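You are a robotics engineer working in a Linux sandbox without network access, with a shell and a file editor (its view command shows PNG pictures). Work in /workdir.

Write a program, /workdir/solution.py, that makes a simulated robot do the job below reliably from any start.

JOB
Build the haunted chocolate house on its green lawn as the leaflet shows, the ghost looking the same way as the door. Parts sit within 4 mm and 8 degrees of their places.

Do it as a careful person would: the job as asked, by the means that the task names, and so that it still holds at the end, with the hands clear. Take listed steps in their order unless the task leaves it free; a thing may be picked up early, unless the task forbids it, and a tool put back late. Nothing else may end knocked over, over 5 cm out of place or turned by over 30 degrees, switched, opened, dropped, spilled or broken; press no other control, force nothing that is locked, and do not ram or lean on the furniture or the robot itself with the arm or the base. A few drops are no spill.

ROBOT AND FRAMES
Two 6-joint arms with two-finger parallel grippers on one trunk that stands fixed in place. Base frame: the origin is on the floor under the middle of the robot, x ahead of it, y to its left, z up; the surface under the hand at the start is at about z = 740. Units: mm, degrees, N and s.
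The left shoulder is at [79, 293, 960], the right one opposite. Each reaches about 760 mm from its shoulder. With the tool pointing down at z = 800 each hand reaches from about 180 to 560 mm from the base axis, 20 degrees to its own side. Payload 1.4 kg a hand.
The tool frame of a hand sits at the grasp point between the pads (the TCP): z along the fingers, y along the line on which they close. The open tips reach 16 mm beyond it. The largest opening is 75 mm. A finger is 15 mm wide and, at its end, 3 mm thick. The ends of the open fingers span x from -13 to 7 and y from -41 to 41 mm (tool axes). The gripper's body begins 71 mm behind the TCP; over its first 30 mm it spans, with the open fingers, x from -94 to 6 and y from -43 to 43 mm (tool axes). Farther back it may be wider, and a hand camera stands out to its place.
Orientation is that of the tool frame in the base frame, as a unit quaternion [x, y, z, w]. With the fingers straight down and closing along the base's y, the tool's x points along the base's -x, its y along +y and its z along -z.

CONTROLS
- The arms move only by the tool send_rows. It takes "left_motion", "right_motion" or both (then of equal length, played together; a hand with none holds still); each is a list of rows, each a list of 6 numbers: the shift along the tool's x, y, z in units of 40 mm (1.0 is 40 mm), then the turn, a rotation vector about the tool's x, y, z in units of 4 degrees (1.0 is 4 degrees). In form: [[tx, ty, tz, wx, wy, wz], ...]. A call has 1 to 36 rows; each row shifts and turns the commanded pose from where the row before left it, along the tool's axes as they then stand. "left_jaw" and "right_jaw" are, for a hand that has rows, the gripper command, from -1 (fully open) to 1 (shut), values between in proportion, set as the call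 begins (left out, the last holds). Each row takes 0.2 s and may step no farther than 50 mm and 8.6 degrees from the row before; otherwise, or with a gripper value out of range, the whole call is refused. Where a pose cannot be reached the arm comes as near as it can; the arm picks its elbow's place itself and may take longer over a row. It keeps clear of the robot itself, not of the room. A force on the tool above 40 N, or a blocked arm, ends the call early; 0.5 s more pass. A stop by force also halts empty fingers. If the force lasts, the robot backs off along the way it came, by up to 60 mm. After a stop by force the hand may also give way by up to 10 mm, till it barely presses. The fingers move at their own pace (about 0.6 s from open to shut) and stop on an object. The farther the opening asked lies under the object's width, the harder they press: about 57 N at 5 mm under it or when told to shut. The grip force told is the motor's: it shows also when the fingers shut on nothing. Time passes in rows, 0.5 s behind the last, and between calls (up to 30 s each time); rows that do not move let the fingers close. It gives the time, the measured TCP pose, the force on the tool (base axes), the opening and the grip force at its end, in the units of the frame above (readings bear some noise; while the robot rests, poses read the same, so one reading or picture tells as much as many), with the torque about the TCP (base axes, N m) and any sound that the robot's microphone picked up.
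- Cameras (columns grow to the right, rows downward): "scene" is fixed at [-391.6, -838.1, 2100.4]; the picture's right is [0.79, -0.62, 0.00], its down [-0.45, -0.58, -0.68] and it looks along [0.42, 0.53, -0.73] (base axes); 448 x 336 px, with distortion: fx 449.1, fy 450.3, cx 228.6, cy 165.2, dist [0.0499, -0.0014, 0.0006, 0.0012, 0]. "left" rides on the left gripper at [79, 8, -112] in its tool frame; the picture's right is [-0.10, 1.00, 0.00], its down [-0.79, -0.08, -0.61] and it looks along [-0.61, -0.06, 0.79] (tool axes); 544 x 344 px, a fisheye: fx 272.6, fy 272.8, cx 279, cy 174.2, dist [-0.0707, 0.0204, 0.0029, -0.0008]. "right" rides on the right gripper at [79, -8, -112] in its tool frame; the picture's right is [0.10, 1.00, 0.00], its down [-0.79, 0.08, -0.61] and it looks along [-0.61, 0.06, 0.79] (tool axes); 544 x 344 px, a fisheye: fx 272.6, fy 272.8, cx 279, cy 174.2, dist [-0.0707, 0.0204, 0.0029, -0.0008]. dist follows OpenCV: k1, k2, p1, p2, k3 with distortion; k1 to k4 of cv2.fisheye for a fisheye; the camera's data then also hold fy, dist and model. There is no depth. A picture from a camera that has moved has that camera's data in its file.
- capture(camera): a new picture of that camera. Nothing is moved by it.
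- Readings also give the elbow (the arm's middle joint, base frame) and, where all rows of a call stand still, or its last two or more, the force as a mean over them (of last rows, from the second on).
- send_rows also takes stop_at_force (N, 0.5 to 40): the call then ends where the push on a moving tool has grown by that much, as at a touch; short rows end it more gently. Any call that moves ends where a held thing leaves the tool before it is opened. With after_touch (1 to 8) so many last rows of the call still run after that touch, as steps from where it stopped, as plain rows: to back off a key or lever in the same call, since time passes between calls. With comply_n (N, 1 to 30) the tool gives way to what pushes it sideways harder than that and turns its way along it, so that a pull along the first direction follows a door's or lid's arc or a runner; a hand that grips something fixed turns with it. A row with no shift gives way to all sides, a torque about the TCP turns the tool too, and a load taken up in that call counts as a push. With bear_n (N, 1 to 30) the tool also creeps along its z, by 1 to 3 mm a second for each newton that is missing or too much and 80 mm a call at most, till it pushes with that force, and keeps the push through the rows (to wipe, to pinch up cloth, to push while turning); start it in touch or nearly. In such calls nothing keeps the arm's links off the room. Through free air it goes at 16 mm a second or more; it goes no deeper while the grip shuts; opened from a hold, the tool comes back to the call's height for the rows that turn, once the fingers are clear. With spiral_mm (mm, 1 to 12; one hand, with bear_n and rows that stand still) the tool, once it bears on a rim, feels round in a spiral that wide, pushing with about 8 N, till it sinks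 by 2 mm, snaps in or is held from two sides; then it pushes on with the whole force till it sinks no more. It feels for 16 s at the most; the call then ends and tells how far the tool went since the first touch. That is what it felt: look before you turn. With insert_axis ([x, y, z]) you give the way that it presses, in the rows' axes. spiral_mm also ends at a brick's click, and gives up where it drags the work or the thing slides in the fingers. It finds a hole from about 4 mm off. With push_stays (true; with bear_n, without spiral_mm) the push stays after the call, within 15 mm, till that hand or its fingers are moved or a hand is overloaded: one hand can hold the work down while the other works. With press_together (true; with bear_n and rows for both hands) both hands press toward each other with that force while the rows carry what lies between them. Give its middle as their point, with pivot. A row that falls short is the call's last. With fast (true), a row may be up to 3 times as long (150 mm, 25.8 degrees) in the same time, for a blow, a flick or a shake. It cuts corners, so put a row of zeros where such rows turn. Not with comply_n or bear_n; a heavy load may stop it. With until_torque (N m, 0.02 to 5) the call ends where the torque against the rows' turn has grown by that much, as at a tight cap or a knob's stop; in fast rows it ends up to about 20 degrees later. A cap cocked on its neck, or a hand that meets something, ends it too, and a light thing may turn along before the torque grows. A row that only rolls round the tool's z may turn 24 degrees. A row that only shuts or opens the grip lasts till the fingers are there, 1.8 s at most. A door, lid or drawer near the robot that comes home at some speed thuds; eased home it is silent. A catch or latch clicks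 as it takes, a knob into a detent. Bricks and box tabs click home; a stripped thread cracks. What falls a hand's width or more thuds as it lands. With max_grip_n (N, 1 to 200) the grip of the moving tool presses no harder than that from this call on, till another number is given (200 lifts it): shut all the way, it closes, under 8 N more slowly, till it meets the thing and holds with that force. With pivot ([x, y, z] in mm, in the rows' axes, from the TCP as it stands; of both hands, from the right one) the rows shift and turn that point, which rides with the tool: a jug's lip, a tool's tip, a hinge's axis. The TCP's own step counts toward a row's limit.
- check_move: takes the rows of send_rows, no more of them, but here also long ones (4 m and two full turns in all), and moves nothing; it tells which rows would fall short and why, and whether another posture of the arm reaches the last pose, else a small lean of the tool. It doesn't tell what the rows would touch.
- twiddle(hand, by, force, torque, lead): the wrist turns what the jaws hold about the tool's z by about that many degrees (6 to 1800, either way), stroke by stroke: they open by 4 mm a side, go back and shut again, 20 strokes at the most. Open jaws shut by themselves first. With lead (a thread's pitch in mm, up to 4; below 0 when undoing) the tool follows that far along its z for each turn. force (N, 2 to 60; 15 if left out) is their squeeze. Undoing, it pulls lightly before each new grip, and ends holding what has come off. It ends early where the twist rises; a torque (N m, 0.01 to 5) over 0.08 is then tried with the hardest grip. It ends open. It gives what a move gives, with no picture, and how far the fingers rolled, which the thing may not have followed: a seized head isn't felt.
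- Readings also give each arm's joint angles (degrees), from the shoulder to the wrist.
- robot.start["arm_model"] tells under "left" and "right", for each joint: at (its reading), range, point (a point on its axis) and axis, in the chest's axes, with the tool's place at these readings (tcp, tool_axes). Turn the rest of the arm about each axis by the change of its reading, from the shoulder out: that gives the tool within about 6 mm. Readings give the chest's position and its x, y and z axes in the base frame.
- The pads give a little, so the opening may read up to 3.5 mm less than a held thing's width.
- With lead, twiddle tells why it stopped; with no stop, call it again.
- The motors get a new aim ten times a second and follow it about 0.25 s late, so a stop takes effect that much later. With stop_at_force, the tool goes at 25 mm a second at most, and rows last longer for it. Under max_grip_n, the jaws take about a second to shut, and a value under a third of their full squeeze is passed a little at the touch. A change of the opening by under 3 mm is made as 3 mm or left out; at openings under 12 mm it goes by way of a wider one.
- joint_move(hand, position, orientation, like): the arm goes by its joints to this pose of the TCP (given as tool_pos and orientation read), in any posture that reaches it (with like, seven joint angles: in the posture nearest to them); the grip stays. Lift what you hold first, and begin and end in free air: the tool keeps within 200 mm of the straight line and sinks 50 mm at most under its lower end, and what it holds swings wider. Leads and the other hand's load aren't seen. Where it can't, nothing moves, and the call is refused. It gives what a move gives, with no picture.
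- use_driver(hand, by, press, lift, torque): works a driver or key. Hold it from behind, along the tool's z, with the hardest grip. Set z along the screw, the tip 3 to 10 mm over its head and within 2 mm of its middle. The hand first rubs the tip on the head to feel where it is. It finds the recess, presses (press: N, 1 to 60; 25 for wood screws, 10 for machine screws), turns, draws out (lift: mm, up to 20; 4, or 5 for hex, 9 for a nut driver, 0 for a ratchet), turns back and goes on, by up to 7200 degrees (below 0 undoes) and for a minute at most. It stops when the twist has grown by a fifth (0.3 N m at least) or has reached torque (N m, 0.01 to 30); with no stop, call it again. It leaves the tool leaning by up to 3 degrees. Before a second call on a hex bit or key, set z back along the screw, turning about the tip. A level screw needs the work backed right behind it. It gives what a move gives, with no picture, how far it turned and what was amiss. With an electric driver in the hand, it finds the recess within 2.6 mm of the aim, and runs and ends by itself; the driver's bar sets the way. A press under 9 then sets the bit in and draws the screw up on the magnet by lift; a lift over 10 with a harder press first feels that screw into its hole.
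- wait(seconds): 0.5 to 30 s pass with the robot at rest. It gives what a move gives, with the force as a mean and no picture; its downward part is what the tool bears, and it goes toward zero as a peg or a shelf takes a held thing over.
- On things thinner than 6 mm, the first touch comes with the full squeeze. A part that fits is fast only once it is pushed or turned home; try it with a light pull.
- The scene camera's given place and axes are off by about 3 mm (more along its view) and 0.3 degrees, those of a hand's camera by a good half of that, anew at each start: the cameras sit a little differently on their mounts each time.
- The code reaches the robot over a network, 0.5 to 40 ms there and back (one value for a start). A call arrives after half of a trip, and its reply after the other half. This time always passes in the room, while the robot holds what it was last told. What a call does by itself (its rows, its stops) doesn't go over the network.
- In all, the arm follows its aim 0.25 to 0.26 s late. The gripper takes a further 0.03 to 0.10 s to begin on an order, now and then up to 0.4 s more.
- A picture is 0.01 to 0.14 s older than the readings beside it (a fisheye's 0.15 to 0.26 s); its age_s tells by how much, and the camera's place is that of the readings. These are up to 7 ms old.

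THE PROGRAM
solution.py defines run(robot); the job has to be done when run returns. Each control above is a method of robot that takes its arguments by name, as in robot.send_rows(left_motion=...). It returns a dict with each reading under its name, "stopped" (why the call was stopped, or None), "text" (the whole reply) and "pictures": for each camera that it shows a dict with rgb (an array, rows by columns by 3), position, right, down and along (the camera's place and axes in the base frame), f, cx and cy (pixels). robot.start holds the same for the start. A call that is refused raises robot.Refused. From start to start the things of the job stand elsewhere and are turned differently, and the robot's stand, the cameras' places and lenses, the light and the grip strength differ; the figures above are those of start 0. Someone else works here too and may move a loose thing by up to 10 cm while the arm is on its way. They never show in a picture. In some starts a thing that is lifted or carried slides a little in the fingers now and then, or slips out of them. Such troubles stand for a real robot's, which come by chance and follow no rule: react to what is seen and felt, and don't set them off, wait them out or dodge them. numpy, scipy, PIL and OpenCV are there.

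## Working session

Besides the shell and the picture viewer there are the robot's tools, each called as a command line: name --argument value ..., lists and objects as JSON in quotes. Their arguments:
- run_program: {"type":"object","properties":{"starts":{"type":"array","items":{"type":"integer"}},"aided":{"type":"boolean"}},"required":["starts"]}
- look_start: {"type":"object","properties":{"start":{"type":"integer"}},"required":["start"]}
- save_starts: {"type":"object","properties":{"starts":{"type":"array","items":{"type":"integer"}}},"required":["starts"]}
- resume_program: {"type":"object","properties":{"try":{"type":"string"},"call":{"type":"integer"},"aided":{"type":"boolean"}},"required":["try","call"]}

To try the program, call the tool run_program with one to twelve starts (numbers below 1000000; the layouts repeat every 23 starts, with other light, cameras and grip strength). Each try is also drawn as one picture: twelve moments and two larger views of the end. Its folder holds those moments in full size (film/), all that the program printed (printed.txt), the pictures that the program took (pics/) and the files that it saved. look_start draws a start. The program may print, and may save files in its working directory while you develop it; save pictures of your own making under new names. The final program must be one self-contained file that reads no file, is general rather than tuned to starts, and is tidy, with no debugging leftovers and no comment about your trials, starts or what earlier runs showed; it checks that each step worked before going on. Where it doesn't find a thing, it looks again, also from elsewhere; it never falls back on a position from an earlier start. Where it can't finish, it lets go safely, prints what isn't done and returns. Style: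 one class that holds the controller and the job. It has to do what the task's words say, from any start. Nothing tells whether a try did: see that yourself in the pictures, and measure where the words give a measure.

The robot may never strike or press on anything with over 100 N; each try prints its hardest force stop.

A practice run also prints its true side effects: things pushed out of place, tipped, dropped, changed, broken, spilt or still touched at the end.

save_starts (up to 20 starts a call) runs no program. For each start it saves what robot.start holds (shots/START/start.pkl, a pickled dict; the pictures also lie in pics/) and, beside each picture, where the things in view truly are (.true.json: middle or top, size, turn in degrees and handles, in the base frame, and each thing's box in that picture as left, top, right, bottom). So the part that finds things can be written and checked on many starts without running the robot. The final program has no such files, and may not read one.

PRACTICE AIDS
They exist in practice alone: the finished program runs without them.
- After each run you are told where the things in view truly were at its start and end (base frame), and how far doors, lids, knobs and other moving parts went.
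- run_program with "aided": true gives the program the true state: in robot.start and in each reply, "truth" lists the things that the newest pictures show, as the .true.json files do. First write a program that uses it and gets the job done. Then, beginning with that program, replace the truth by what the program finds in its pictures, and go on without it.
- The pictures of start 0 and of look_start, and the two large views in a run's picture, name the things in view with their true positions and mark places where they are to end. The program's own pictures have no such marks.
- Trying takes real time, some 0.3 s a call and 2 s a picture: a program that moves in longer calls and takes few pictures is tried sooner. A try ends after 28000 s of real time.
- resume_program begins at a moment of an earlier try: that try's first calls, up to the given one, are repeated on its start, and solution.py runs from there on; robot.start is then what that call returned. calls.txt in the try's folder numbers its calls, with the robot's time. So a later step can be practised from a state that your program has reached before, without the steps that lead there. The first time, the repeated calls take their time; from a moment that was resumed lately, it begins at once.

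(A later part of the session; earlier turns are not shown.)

```bash
cd /workdir; export OMP_NUM_THREADS=1 OPENBLAS_NUM_THREADS=1; cat > /tmp/e.py <<'E'
import sys; sys.path.insert(0,'/workdir')
from ed import F
p=F('p1')
p.sub("""    'pumpkin': model((lathe(arc(19.5, 25, range(-60, 61, 20), height=17.3)), 'orange'), peg(11, 'orange'),
                     (lathe([(2.5, 39), (2.5, 46)], sides=8), 'green')),""",
"""    'pumpkin': model((lathe([(13.8, 10), (16.7, 14), (18.7, 19)] + arc(19.5, 25, range(0, 81, 20), 17.5)), 'orange'),
                     peg(11, 'orange'), (lathe([(2.3, 39), (2.3, 46)], sides=8), 'green')),""")
p.sub("""    fits_inside = np.maximum(*(likeness(inside - tint, inner[:, None]) for tint in (0, LAWN_TINT))) ** 2
    fits_outside = np.where(outer[:, None] >= 0, likeness(outside, outer[:, None]) ** 2,
                            1 - 0.8 * likeness(outside, inner[:, None]) ** 3)
""","""    fits_inside, fits_outside = (np.max([likeness(side - share * LAWN_TINT, colour[:, None]) for share in (0, 1, 2)], 0)
                                 for side, colour in ((inside, inner), (outside, outer)))
    fits_outside = np.where(outer[:, None] >= 0, fits_outside ** 2, 1 - 0.8 * likeness(outside, inner[:, None]) ** 3)
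""").sub("peak * fits_inside * fits_outside","peak * fits_inside ** 2 * fits_outside")
p.sub("""UNSEEN_SPACE = dark([box((150, 900), (-700, 800), (TABLE, 875))])
""","""UNSEEN_SPACE = dark([box((150, 900), (-700, 800), (TABLE, 875))])
# From the table's near edge: the drop before it, and the back corners, which hold other people's things.
DROP = dark([box((-400, 0), (-700, 800), (TABLE - 200, TABLE + 200))])
BACK_CORNERS = dark([box((450, 800), ys, (TABLE, 905)) for ys in ((-800, -290), (520, 900))])
# The upper arm, the forearm, the wrist and the back of the hand, by the numbers of their frames.
LINKS = {1: dark([box((-50, 50), (-55, 55), (-40, 300))]), 2: dark([box((-45, 290), (-50, 50), (-45, 105))]),
         3: dark([box((-45, 80), (-45, 45), (-120, 40))]),
         6: dark([box((-78, -10), (-34, 34), (-215, -100)), box((-10, 105), (-26, 26), (-145, -105))])}
""")
p.sub("WORK_AREA = (170, 800), (-520, 640)","WORK_AREA = (150, 800), (-470, 640)")
p.sub("WRIST_TO_TOOL = shift(-44.0, 0.0, -166.3) @ DOWN\n","WRIST_TO_TOOL = shift(-44.0, 0.0, -166.3) @ DOWN\nCAMERA_PLACE = np.array([79.0, 7.7, -112.4])\n")

p=F('p2')
p.sub("        self.busy = None\n","        self.watcher, self.resting, self.edge = None, True, 340.0\n")
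p.cut("    def add_arm(","    def add_thing(",'''    def add_arm(self, hand):
        """An arm with its errors. At the start they leave the tool's place as it is read."""
        tool = self.read_tool(hand)
        arm = Record(hand=hand, command=tool, joints=arm_joints(hand, tool), offsets=np.zeros(6), held=None, grasp=None,
                     gap=self.reply[hand + '_finger_gap'], table=np.array([5.0, 0.26, -0.45], np.float32), parked=False)
        arm.mount = between(tool, self.camera_pose(self.reply['pictures'][hand]))
        arm.mount[:3, 3] = CAMERA_PLACE * [1, SIDE[hand], 1]
        arm.base = self.add_frame(None, np.eye(4), spread(3.5, 3.5, 3, 0.3, 0.7, 0.3))
        arm.chain = self.add_frame(arm.base, np.eye(4), spread(0.6, 1, 0.6, 3.2, 1.8, 1.8), arm=arm)
        arm.flange = self.add_frame(arm.chain, shift(1, 0, -3), spread(2.5, 2.5, 3.5, 0.4, 0.4, 0.4))
        arm.tool = self.add_frame(arm.flange, np.eye(4), spread(*DRIFT))
        arm.camera = self.add_frame(arm.tool, arm.mount, spread(1.4, 1.4, 1.8, 0.17, 0.17, 0.17))
        pose, rates = self.relative(None, arm.chain)
        change, first = np.eye(len(self.covariance)), arm.base.span.start
        change[first:first + 3, first + 3:] = -pose[:3, :3] @ rates[:3, first + 3:]
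        self.covariance = change @ self.covariance @ change.T
        return arm

''')
p.sub('''    # ------------------------------------------------------------ seeing
''','''    def take_readings(self, reply):
        self.reply = reply
        for arm in self.arms.values():
            arm.gap = reply[arm.hand + '_finger_gap']
            self.follow(arm, arm_joints(arm.hand, self.read_tool(arm.hand)))

    def body(self, arm, joints):
        """An arm in a posture, as models with their poses."""
        frames = arm.base.pose @ np.array(arm_frames(arm.hand, joints + arm.offsets))
        frames[-1] = self.tool_at(arm, joints)
        return [(shape, frames[k]) for k, shape in LINKS.items()] + [(gripper(round(arm.gap)), frames[-1])]

    # ------------------------------------------------------------ seeing
''')
p.cut("    def make_view(","        shade = shades(cv2",'''    def make_view(self, arm, picture):
        """A picture with the odds of each colour, and the parts of the robot that may hide something in it."""
        other, camera = self.arms[OTHER[arm.hand]], self.place(arm.camera)
        screens = [(gripper(round(arm.gap)), self.place(arm.tool))] + self.body(other, other.joints)
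        rgb = picture['rgb'].astype(np.float32)
        view = Record(arm=arm, joints=arm.joints, lens=picture, rgb=rgb,
                      screens=[(shape, between(camera, pose)) for shape, pose in screens])
''')
p.sub("""(-1: none, or the gripper).\"\"\"
        camera = self.place(view.arm.camera)
        depth, _ = first_hits(view.gripper, np.linalg.inv(view.arm.camera.pose), rays)
""","""(-1: none, or the robot).\"\"\"
        camera = self.place(view.arm.camera)
        depth = np.min([first_hits(shape, pose, rays)[0] for shape, pose in view.screens], 0)
""")
p.sub("without_tips = Record(**dict(vars(view), gripper=dark(gripper_bodies(OPEN, 2.0)[:-2])))",
      "without_tips = Record(**dict(vars(view), screens=[(dark(gripper_bodies(OPEN, 2.0)[:-2]), view.screens[0][1])]))")
p.sub("""        for arm in self.arms.values():
            self.follow(arm, arm_joints(arm.hand, self.read_tool(arm.hand)))
        return thing.pose is not None
""","""        self.take_readings(self.reply)
        return thing.pose is not None

    def find_edge(self, views):
        \"\"\"Finds where the table begins: before that the pictures show something else, or nothing.\"\"\"
        xs = np.arange(WORK_AREA[0][0], 400, 3.0)
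        grid = np.stack(np.meshgrid(xs, np.arange(-400, 501, 10.0), TABLE), -1)
        votes = np.full(grid.shape[:2], -0.02)
        for view in views:
            self.follow(view.arm, view.joints)
            rays = unit(apply(np.linalg.inv(self.place(view.arm.camera)), grid))
            pixels = to_pixels(view.lens, rays)
            bare = self.framed(view, pixels) & (self.cast(view, rays.reshape(-1, 3))[1] < 0).reshape(votes.shape)
            votes += bare * (sample(view.odds[COLOUR['table']], pixels) - 0.3)
        self.take_readings(self.reply)
        feet = [apply(thing.pose, thing.shape.corners)[:, 0].min() for thing in self.things
                if thing.parent is None and thing.pose is not None]
        self.edge = min(xs[np.cumsum(votes.sum(0)).argmin()] + 3, *feet)
""")
p.sub("""        framed = ((pixels > 5) & (pixels < np.array(view.rgb.shape[1::-1]) - 6)).all(1) & (inner != COLOUR['wood'])
        framed &= length(pixels - (view.lens['cx'], view.lens['cy'])) < 268
""","""        framed = self.framed(view, pixels) & (inner != COLOUR['wood'])
""")
p.sub("""    def outline(self""","""    @staticmethod
    def framed(view, pixels):
        inside = ((pixels > 5) & (pixels < np.array(view.rgb.shape[1::-1]) - 6)).all(-1)
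        return inside & (length(pixels - (view.lens['cx'], view.lens['cy'])) < 268)

    def outline(self""")
p.sub("""        pixels = to_pixels(view.lens, seen)
        weight *= ((pixels > 5) & (pixels < np.array(bright.shape[::-1]) - 6)).all(-1)
""","""        weight *= self.framed(view, to_pixels(view.lens, seen))
""")
p=F('p1')
p.sub("import itertools\n","import functools\nimport itertools\n")
p.sub('''def tab(half''','''@functools.lru_cache(maxsize=None)
def gripper(gap):
    return dark(gripper_bodies(gap, 2.0))


def tab(half''')

p=F('p3')
p.cut("    def look(self","    def slack(",'''    def look(self, arm, trusting=False):
        """Takes a picture at rest and follows every thing that it should show.

        A trusting look refines what another has just made sure of.
        """
        if not self.resting:
            self.take_readings(self.robot.wait(seconds=0.5))
            self.resting = True
        view = self.make_view(arm, self.robot.capture(camera=arm.hand)['pictures'][arm.hand])
        for thing in self.things:
            if thing is not self.leaflet and self.known(thing) and (thing.parent is None or self.in_hand(thing)):
                self.try_fit(view, thing, 0.45) if trusting else self.track(view, thing)
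        return view

    def in_hand(self, thing):
        return any(thing is arm.held for arm in self.arms.values())

    def track(self, view, thing):
        """Fits a thing where it was, or where it has slid if that meets clearly more of its outline."""
        before, family = self.remember(), self.family(thing)
        support = self.try_fit(view, thing, 0.45)
        seen = [(member.support, member.shown) for member in family]
        if any(member.shown for member in family) and support < 0.85:
            steady, enough = self.remember(), max(0.6, support + 0.12)
            self.restore(before)
            self.loosen(thing, self.slack(thing))
            self.loosen(view.arm.tool, spread(*JOLT) * (thing is self.lawn))
            slid = self.try_fit(view, thing, enough)
            if slid >= enough:
                support = slid
            else:
                self.restore(steady)
                for member, values in zip(family, seen):
                    member.support, member.shown = values
        if thing is self.lawn and thing.shown > 60:
            thing.missed = thing.support < 0.45
        elif support >= 0.45 or thing is not self.lawn and sum(member.shown for member in family) > 25:
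            thing.missed = support < 0.45
        if thing.kind == 'ghost' and support >= 0.45:
            self.read_face(view, thing)

''')
p.sub("        if any(thing is arm.held for arm in self.arms.values()):\n            axes","        if self.in_hand(thing):\n            axes")
p.sub("spread(2, 5, 2, 2, 2, 2) if thing.kind == 'roof' else spread(0.3, 0.3, 1.5, 3, 1.5, 0.3)","spread(3, 5, 3, 3, 3, 3) if thing.kind == 'roof' else spread(1, 1, 3, 3, 3, 0.3)")
p.sub("""            found.append((UNSEEN_SPACE, np.eye(4)))
        return found + [(ROBOT_SLAB, np.eye(4))]
""","""            found.append((UNSEEN_SPACE, shift(z=50 * (self.lawn.pose is None and len(self.family(self.lawn)) > 3))))
        return found + [(ROBOT_SLAB, np.eye(4)), (BACK_CORNERS, shift(self.edge))]

    def table_room(self, thing, poses, shares=(1,)):
        \"\"\"The room about a thing's foot at these poses on the table, to what else stands there and to its edge.\"\"\"
        (near, far), (right, left) = WORK_AREA
        grid = np.stack(np.meshgrid(np.arange(near, far, 4.0), np.arange(right, left, 4.0), TABLE + np.array([3, 16])), -1)
        room = distances(self.obstacles(thing) + [(DROP, shift(self.edge - 9))], grid).min(-1)
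        points = apply(poses, np.vstack([rim(thing.shape) * share for share in shares]))
        return sample(np.pad(room, 1, constant_values=-FAR), (points[..., :2] - (near, right)) / 4 + 1).min(-1)
""")
p.sub("0.3 * (arm is not self.busy)","0.3 * arm.parked")
p.sub("""        cells = poses.reshape(-1, 4, 4)
        room = table_room(self.obstacles(tray), apply(cells, rim(tray.shape))).min(-1).reshape(poses.shape[:3])
""","""        room = self.table_room(tray, poses.reshape(-1, 4, 4)).reshape(poses.shape[:3])
""")
p.sub("""        obstacles, load = self.obstacles(), self.load(arm.held, arm.held and arm.held.pose)
        best, lift""","""        other = self.arms[OTHER[arm.hand]]
        obstacles, load = self.obstacles() + self.body(other, other.joints), self.load(arm.held, arm.held and arm.held.pose)
        if other.held:
            obstacles.append((other.held.shape, self.place(other.held)))
        best, lift""")
p.sub("""            self.reply = self.robot.send_rows(**{arm.hand + '_motion': rows[first:first + 36]}, **options)
            arm.command, arm.gap = poses[min(first + 36, len(rows))], self.reply[arm.hand + '_finger_gap']
            tool = self.read_tool(arm.hand)
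            self.follow(arm, arm_joints(arm.hand, tool))
""","""            self.take_readings(self.robot.send_rows(**{arm.hand + '_motion': rows[first:first + 36]}, **options))
            arm.command, tool = poses[min(first + 36, len(rows))], self.read_tool(arm.hand)
""").sub("        if gap is not None:\n            options","        self.resting = arm.parked = False\n        if gap is not None:\n            options")
p.cut("    def travel(","zzzz" if 0 else "    def park(",'''    def travel(self, arm, joints, gap=None, alone=True):
        """Brings an arm to a posture in free air, as a rule with the other arm out of its way."""
        self.watcher = None
        if alone:
            self.park(self.arms[OTHER[arm.hand]])
        self.leave(arm)
        postures = self.paced(arm, self.route(arm, self.posture(arm), joints))
        self.play(arm, postures + postures[-1:], gap)

''')
p.p=p.p[:p.p.index("    def park(")]+'''    def park(self, arm):
        if not arm.parked:
            self.travel(arm, PARKED, alone=False)
            arm.parked = True
''';open(p.f,'w').write(p.p)
p=F('p1');p.p=p.p[:p.p.index("\n\ndef table_room")];open(p.f,'w').write(p.p)

p=F('p4')
p.cut("    def look_at(","    def survey(",'''    def viewpoints(self, arm, spot, distance):
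        """Postures that show a spot in the open part of an arm's picture, each with its cost, heading and lean."""
        headings, leans = (grid.ravel() for grid in np.meshgrid(np.arange(0, 360, 15.0), np.arange(-30, 46, 7.5)))
        sight = apply(arm.mount, distance * unit(np.array([0, -0.27, 1])))[0]
        joints = self.joints_for(arm, shift(*spot) @ turn(Z, headings) @ turn(Y, -leans) @ DOWN @ shift(*-sight))
        room = joint_room(joints)
        costs = 10 / room.clip(1) + length(joints - arm.joints) / 200
        return tuple(values[room > 4] for values in (joints, costs, headings, leans))

    def look_at(self, spot, distance, heading=None, lean=0.0):
        """Takes a picture of a spot, if possible looking towards this heading. Returns None if no hand gets there."""
        options = []
        for arm in self.arms.values():
            joints, costs, headings, leans = self.viewpoints(arm, spot, distance)
            costs += np.abs(leans - lean) / 20 + 0.6 * arm.parked + 9 * bool(arm.held)
            if heading is not None:
                costs += np.abs((headings - heading + 180) % 360 - 180) / 30
            options += zip(costs, itertools.repeat(arm), joints)
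        obstacles = self.obstacles()
        for _, arm, joints in sorted(options, key=lambda option: option[0]):
            if self.clearance(arm, joints[None], OPEN, obstacles, self.load(arm.held, arm.held and arm.held.pose))[0] > 26:
                self.travel(arm, joints, None if arm.held else OPEN)
                return self.look(arm)
        return None

    def watch(self, arm, goal):
        """Has the free arm watch from the side while this one brings its thing to a goal."""
        watcher, thing = self.arms[OTHER[arm.hand]], arm.held
        tool, spot = goal @ np.linalg.inv(thing.pose), apply(goal, thing.shape.middle)[0]
        screens = self.obstacles() + self.body(arm, self.joints_for(arm, tool))
        joints, costs, _, leans = map(np.concatenate, zip(*(self.viewpoints(watcher, spot, distance)
                                                            for distance in (220, 280, 350, 440))))
        eyes = (self.tool_at(watcher, joints) @ watcher.mount)[:, :3, 3]
        marks = apply(goal, thing.shape.corners[(thing.shape.corners @ BEARINGS.T).argmax(0)])
        sights = marks + (eyes[:, None] - marks) * np.linspace(0.03, 0.75, 25)[:, None, None, None]
        worth = (distances(screens, sights) > 0).all(0).mean(1) * (0.25 + np.abs(unit(eyes - spot) @ tool[:3, 1]))
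        costs += np.abs(leans - 25) / 40 - 4 * np.log(worth / length(eyes - spot) + 1e-6)
        obstacles = screens + self.body(arm, arm.joints) + [(thing.shape, self.place(thing))]
        clear = (posture for posture in joints[np.argsort(costs)]
                 if self.clearance(watcher, posture[None], OPEN, obstacles)[0] > 45)
        for posture in itertools.islice(clear, 4):
            if self.route(watcher, self.posture(watcher), posture, required=False) is not None:
                self.travel(watcher, posture, OPEN, alone=False)
                self.watcher = watcher
                self.loosen(thing, self.slack(thing))
                return

''')
p.sub("""        self.leaflet.pose = pose
""","""        self.leaflet.pose = pose
        self.find_edge(views)
""")
p.cut("    def find(self","    def find_face(",'''    def find(self, thing):
        """Finds a thing that is not where it was: first near its last place, then all over the table."""
        spots = [(*self.place(thing)[:2, 3], heading) for heading in (None, 60, -60)] if self.known(thing) else []
        views = []
        for x, y, heading in spots + [(x, y, heading + swing) for swing in (25, -25) for x, y, heading in SURVEY]:
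            view = self.look_at((x, y, TABLE), 400 if thing is self.lawn else 330, heading)
            if view:
                views = views[-2:] + [view]
                shown = thing.parent is None and self.known(thing) and not thing.missed
                if shown and self.try_fit(view, thing, 0.65) >= 0.65 or self.seek(thing, views):
                    return
        raise RuntimeError(f'the {thing.kind} is not to be seen')

    def inspect(self, parts, view=None):
        """Measures how parts stand on the lawn, from other sides too till each has shown well."""
        for heading in (None, 50, -50, 0):
            if not view:
                spot = np.mean([apply(self.place(part), part.shape.middle)[0] for part in parts], 0)
                view = self.look_at(spot, 300, heading, 20)
            for part in parts if view and not self.lawn.missed else ():
                self.track(view, part)
                if part.shown >= 20 and part.support >= 0.55:
                    parts = [other for other in parts if other is not part]
            if not parts:
                return
            view = None

''')
p.cut("    def look_holding(","    def carry(",'''    def look_holding(self, arm):
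        """Looks at the held thing and its surroundings, first from the side if the other arm watches."""
        thing = arm.held
        self.check_hold(arm)
        self.loosen(thing, self.slack(thing) / (30 if self.watcher else 400))
        watched = bool(self.watcher and self.look(self.watcher)) and thing.shown >= 20 and thing.support > 0.5
        self.look(arm, trusting=watched and not self.lawn.missed)

''')
p.sub("""@ seat @ grasp.pose))
        self.look_holding(arm)
""","""@ seat @ grasp.pose))
        if base:
            self.watch(arm, self.place(base) @ seat)
        self.look_holding(arm)
""")
p.sub("""        self.play(arm, [self.posture(arm)])
        self.look(arm)
""","""        if base:
            self.inspect([thing], self.watcher and self.look(self.watcher))
        else:
            self.look(arm)
""")
p.sub("""        points = np.vstack([rim(thing.shape) * share for share in (1, 0.7, 0.35)])
        return poses[table_room(self.obstacles(thing), apply(poses, points)).min(1) > 30]
""","""        return poses[self.table_room(thing, poses, (1, 0.7, 0.35)) > 30]
""")
p=F('p3')
p.sub("def route(self, arm, start, goal):","def route(self, arm, start, goal, required=True):")
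p.sub("""        if best[0] < -9:
            raise RuntimeError('there is no clear way')
        return best[1]
""","""        if required and best[0] < -9:
            raise RuntimeError('there is no clear way')
        return best[1] if required else None
""")
p=F('p2')
p.sub("# How far the shoulder","BEARINGS = box((-1, 0, 1), (-1, 1), (-1, 0.3, 2))\n# How far the shoulder")
p=F('dev')
p.sub("""    def look(s, arm):
        s.checkpoint('look')
        t = time.time()
        view = super().look(arm)""","""    def make_view(s, arm, picture):
        if s.robot.n: s.checkpoint('look')
        return super().make_view(arm, picture)

    def look(s, arm, trusting=False):
        t = time.time()
        view = super().look(arm, trusting)""")
p.sub("""        if arm.held:
            th = arm.held
            pose, rates = s.relative(arm.camera, th)
            s.say('    in hand', as_step(th.pose @ arm.grasp.pose), 'sd', np.sqrt(np.diag(rates @ s.covariance @ rates.T)))
            if getattr(s, 'aim', None):
                s.say('    to seat', as_step(between(s.place(s.aim[0]) @ s.aim[1], s.place(th))))
""","""        for hand in s.arms.values():
            th = hand.held
            if th:
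                ok = getattr(s, 'aim', None) and s.known(s.aim[0])
                s.say('    in hand', as_step(th.pose @ hand.grasp.pose), *(['to seat', as_step(between(s.place(s.aim[0]) @ s.aim[1], s.place(th)))] if ok else []))
""")
p.sub("""            super().survey()
""","""            super().survey()
            s.say('EDGE %.0f' % s.edge)
""")
p.sub("""    def calibrate(s""","""    def watch(s, arm, goal):
        s.checkpoint('watch')
        t = time.time()
        super().watch(arm, goal)
        if s.watcher:
            d = s.place(s.watcher.camera)[:3, 3] - apply(goal, arm.held.shape.middle)[0]
            s.say('  watch from %.0f side %.2f up %.2f' % (length(d), abs(unit(d) @ (goal @ np.linalg.inv(arm.held.pose))[:3, 1]), unit(d)[2]), '%.1fs' % (time.time() - t))
        else: s.say('NO WATCHER')

    def inspect(s, parts, view=None):
        super().inspect(parts, view)
        s.say('  inspected', ' '.join('%s%s:%.0f/%d' % ('!' * bool(th.missed), th.kind[:4], 100 * th.support, th.shown) for th in parts))

    def calibrate(s""")
E
python3 /tmp/e.py && cat > sv.py <<'E'
# offline replay of the survey of a run with the present code
from lk import *
for run in sys.argv[1:]:
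    log=pickle.load(open(f'runs/{run}/calls.pkl','rb'))
    caps=[c for c in log if c[1]=='capture']
    files=sorted(glob.glob(f'runs/{run}/pics/*.png'));files=files[len(files)-len(caps):]
    def pic(f):
        d=json.load(open(f[:-4]+'.json'));d['rgb']=np.array(Image.open(f).convert('RGB'));return d
    start=dict(pickle.load(open(f'shots/{int(run.split("start")[1])}/start.pkl','rb')))
    start['pictures']={h:pic(f'runs/{run}/pics/000_{h}.png') for h in SIDE}
    class S(Builder):
        k=0
        def look_at(s,*a):
            n,_,args,rep=caps[s.k];s.take_readings(log[n-2][3]);s.k+=1
            s.robot.capture=lambda camera:dict(pictures={camera:pic(files[s.k-1])})
            return s.look(s.arms[args['camera']])
    b=S(Record(start=start));t=time.time();b.survey()
    T={t['name']:t for c in caps[:b.k] for t in c[3]['truth']}
    err=[(th.kind[:4],(th.pose[:2,3]-t['centre'][:2]).round().astype(int).tolist(),round(th.trust,2)) for th in b.things if th.parent is None and th.pose is not None for n,t in T.items() if th.kind in n and th.kind!='leaflet']
    print(run[4:],b.k,'edge %.0f'%b.edge,' '.join('%s%s%.0f'%(k,e,100*t) for k,e,t in err).replace(', ',','),'leaf',b.leaflet.pose is not None and b.leaflet.pose[:2,3].round(),'%.0fs'%(time.time()-t),flush=True)
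E
(python3 sv.py 019_start{0,1,2,3,4,5} > /tmp/c1.txt 2>&1 &) ; python3 sv.py 019_start{6,7,8,9,10,11} 2>&1 | tail; sleep 5; tail /tmp/c1.txt
```

```text
  File "/workdir/sv.py", line 17, in <module>
    b=S(Record(start=start));t=time.time();b.survey()
                                           ~~~~~~~~^^
  File "/tmp/sol_lk.py", line 1444, in survey
    self.find_edge(views)
    ~~~~~~~~~~~~~~^^^^^^^
  File "/tmp/sol_lk.py", line 1003, in find_edge
    bare = self.framed(view, pixels) & (self.cast(view, rays.reshape(-1, 3))[1] < 0).reshape(votes.shape)
           ~~~~~~~~~~~~~~~~~~~~~~~~~~^~~~~~~~~~~~~~~~~~~~~~~~~~~~~~~~~~~~~~~~~~~~~~~~~~~~~~~~~~~~~~~~~~~~
ValueError: operands could not be broadcast together with shapes (91,84,1) (91,84) 
  File "/workdir/sv.py", line 17, in <module>
    b=S(Record(start=start));t=time.time();b.survey()
                                           ~~~~~~~~^^
  File "/tmp/sol_lk.py", line 1444, in survey
    self.find_edge(views)
    ~~~~~~~~~~~~~~^^^^^^^
  File "/tmp/sol_lk.py", line 1003, in find_edge
    bare = self.framed(view, pixels) & (self.cast(view, rays.reshape(-1, 3))[1] < 0).reshape(votes.shape)
           ~~~~~~~~~~~~~~~~~~~~~~~~~~^~~~~~~~~~~~~~~~~~~~~~~~~~~~~~~~~~~~~~~~~~~~~~~~~~~~~~~~~~~~~~~~~~~~
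ValueError: operands could not be broadcast together with shapes (91,84,1) (91,84) 
```

```bash
cd /workdir; export OMP_NUM_THREADS=1 OPENBLAS_NUM_THREADS=1; python3 - <<'E'
from ed import F
F('p2').sub("np.arange(-400, 501, 10.0), TABLE), -1)\n        votes","np.arange(-400, 501, 10.0), TABLE), -1)[:, :, 0]\n        votes")
E
(python3 sv.py 019_start{0,1,2,3,4,5} > /tmp/c1.txt 2>&1 &) ; python3 sv.py 019_start{6,7,8,9,10,11} 2>&1 | tail; sleep 5; tail /tmp/c1.txt
```

```text
start6 8 edge 231 lawn[-4,0]89 bloc[-3,1]87 roof[-6,1]91 towe[-2,-3]78 spir[-5,-2]86 ghos[-4,-1]70 pump[-4,-2]87 leaf [814. 175.] 8s
start7 8 edge 279 lawn[-3,5]89 bloc[0,7]87 roof[-6,1]85 towe[-6,3]72 spir[-7,-2]90 ghos[-5,6]70 pump[-9,1]86 leaf [868. 263.] 7s
start8 8 edge 237 lawn[0,1]88 bloc[2,3]82 roof[-1,2]94 towe[0,1]73 spir[-2,2]89 ghos[-3,0]82 pump[-1,0]83 leaf [816. 254.] 8s
start9 8 edge 189 lawn[-1,5]88 bloc[-4,8]82 roof[2,2]92 towe[3,1]78 spir[2,4]88 ghos[0,2]72 pump[2,5]85 leaf [727. 116.] 7s
start10 8 edge 189 lawn[-1,5]81 bloc[-2,6]88 roof[1,3]94 towe[-1,3]79 spir[-1,1]86 ghos[0,4]85 pump[1,1]81 leaf [759. 113.] 7s
start11 8 edge 333 lawn[2,0]86 bloc[1,0]91 roof[3,0]92 towe[7,-6]59 spir[2,-1]88 ghos[5,-1]82 pump[3,1]79 leaf [931.  25.] 10s
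start0 8 edge 189 lawn[0,-2]92 bloc[-2,0]91 roof[4,-1]92 towe[3,-5]79 spir[7,-4]93 ghos[2,-3]83 pump[6,-1]75 leaf [756.  20.] 8s
start1 8 edge 282 lawn[-1,-3]83 bloc[0,-1]87 roof[-1,-4]91 towe[-1,-3]74 spir[0,-6]91 ghos[1,-6]83 pump[-1,-5]76 leaf [879. -69.] 9s
start2 8 edge 186 lawn[-1,0]91 bloc[-2,1]84 roof[0,0]95 towe[1,0]72 spir[0,-3]76 ghos[-1,-1]78 pump[-2,1]81 leaf [787. 166.] 8s
start3 8 edge 282 lawn[0,-1]90 bloc[-1,1]88 roof[0,-2]93 towe[1,-4]78 spir[2,-2]92 ghos[2,-4]85 pump[2,-4]83 leaf [876. 173.] 7s
start4 8 edge 186 lawn[0,9]87 bloc[-2,10]85 roof[1,8]90 towe[1,7]75 spir[-1,7]78 ghos[-6,11]62 pump[-1,7]84 leaf [778. 176.] 7s
start5 8 edge 282 lawn[-1,-2]90 bloc[1,0]90 roof[-5,-1]95 towe[-2,-2]80 spir[-4,-3]77 ghos[-3,-1]78 pump[-1,0]82 leaf [884. 138.] 8s
```

```bash
cd /workdir; export OMP_NUM_THREADS=1 OPENBLAS_NUM_THREADS=1; sed -n '50,200p' pt.py; cat ptall.sh; cat > a.py <<'E'
import pickle,numpy as np,cv2
from truth import truth
for n in range(23):
    p=pickle.load(open(f'shots/{n}/start.pkl','rb'))['pictures']['scene']
    R=np.array([p['right'],p['down'],p['along']]);K=np.array([[p['f'],0,p['cx']],[0,p['fy'],p['cy']],[0,0,1]])
    xs=np.arange(140,400,4.);g=np.stack(np.meshgrid(xs,np.arange(-520,-330,6.),740.),-1).reshape(-1,3)
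    u=cv2.projectPoints((g-p['position'])@R.T,np.zeros(3),np.zeros(3),K,np.array(p['dist']))[0].reshape(-1,len(xs),2).astype(np.float32)
    v=cv2.remap(p['rgb'].astype(np.float32),u,None,cv2.INTER_LINEAR)[...,1]
    d=np.median(v[:,4:]-v[:,:-4],0);T=truth(n)
    print(n,int(xs[2:-2][d.argmax()]),'minx',int(min(t['centre'][0] for t in T)),[(t['centre'][:2],t['yaw']) for t in T if 'lawn' in t['name']][0],end=' | ' if n%2==0 else '\n')
E
python3 a.py
```

```text
        s.o.append('%s:%s%+.0f%s/%.0f c%.1f'%(plan.thing.kind[:4],plan.arm.hand[0],lean,'E' if plan.grasp.width==72 else '',plan.start.gap-plan.grasp.width,plan.cost))
        super().take(plan)
    def drag(s,tray,path):
        if len(path)>1:
            d=(path[-1]-path[0])[:2,3];s.o.append('DRAG %s%s'%(tray.kind,np.r_[d,as_step(between(path[0],path[-1]))[5]].round()))
        done=super().drag(tray,path)
        if len(path)>1 and not done: s.o.append('FAILED')
        return done
if __name__=='__main__':
  for st in map(int,sys.argv[1:]):
    r=Fake(st);b=B(r);b.T=truth(st);b.o=[];t0=time.time()
    import os
    if os.environ.get('NOISE'):
        rng=np.random.default_rng(st+int(os.environ['NOISE']))
        for a in b.arms.values(): a.offsets=rng.normal(0,2,6);a.base.pose=as_pose(rng.normal(0,1,6)*[7,5,5,.3,.3,.3])
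    b.build()
    print(st,'sim %.0f s, %d calls, %d pics, cpu %.0f'%(r.t,r.calls,b.pics,time.time()-t0),' '.join(o for o in b.o if not (o[4]==':' and float(o.split('c')[-1])<5.2 and o[:4] not in ('tomb','roof'))),'takes',sum(o[4]==':' for o in b.o),flush=True)
#!/bin/bash
export OMP_NUM_THREADS=1 OPENBLAS_NUM_THREADS=1
mkdir -p /tmp/pt; echo $@ | tr ' ' '\n' | xargs -P 2 -I{} sh -c 'timeout 250 python3 pt.py {} > /tmp/pt/{}.txt 2>&1 || echo {} TIMEOUT/ERR >> /tmp/pt/{}.txt'
for s in $@; do uniq -c /tmp/pt/$s.txt | tail -12 | cut -c6-; done
0 192 minx 276 ([433.0, 119.0], -121.0) | 1 292 minx 373 ([509.0, 31.0], -24.0)
2 380 minx 256 ([461.0, 221.0], -1.0) | 3 280 minx 351 ([436.0, 110.0], -103.0)
4 196 minx 211 ([413.0, 122.0], 87.0) | 5 300 minx 358 ([551.0, 160.0], 1.0)
6 148 minx 297 ([504.0, 167.0], -112.0) | 7 288 minx 375 ([524.0, 207.0], 176.0)
8 240 minx 346 ([497.0, 182.0], -26.0) | 9 352 minx 267 ([418.0, 98.0], -93.0)
10 184 minx 247 ([404.0, 48.0], -163.0) | 11 340 minx 398 ([541.0, 132.0], 103.0)
12 324 minx 351 ([432.0, 210.0], 96.0) | 13 344 minx 391 ([563.0, 252.0], -177.0)
14 296 minx 339 ([497.0, 115.0], 99.0) | 15 148 minx 266 ([428.0, 184.0], 176.0)
16 284 minx 415 ([485.0, 50.0], -175.0) | 17 288 minx 352 ([563.0, 106.0], 175.0)
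18 148 minx 294 ([418.0, 149.0], 173.0) | 19 340 minx 276 ([455.0, 56.0], -84.0)
20 356 minx 238 ([449.0, 64.0], -8.0) | 21 328 minx 397 ([544.0, 170.0], -3.0)
22 192 minx 240 ([476.0, 77.0], 108.0) | 
```

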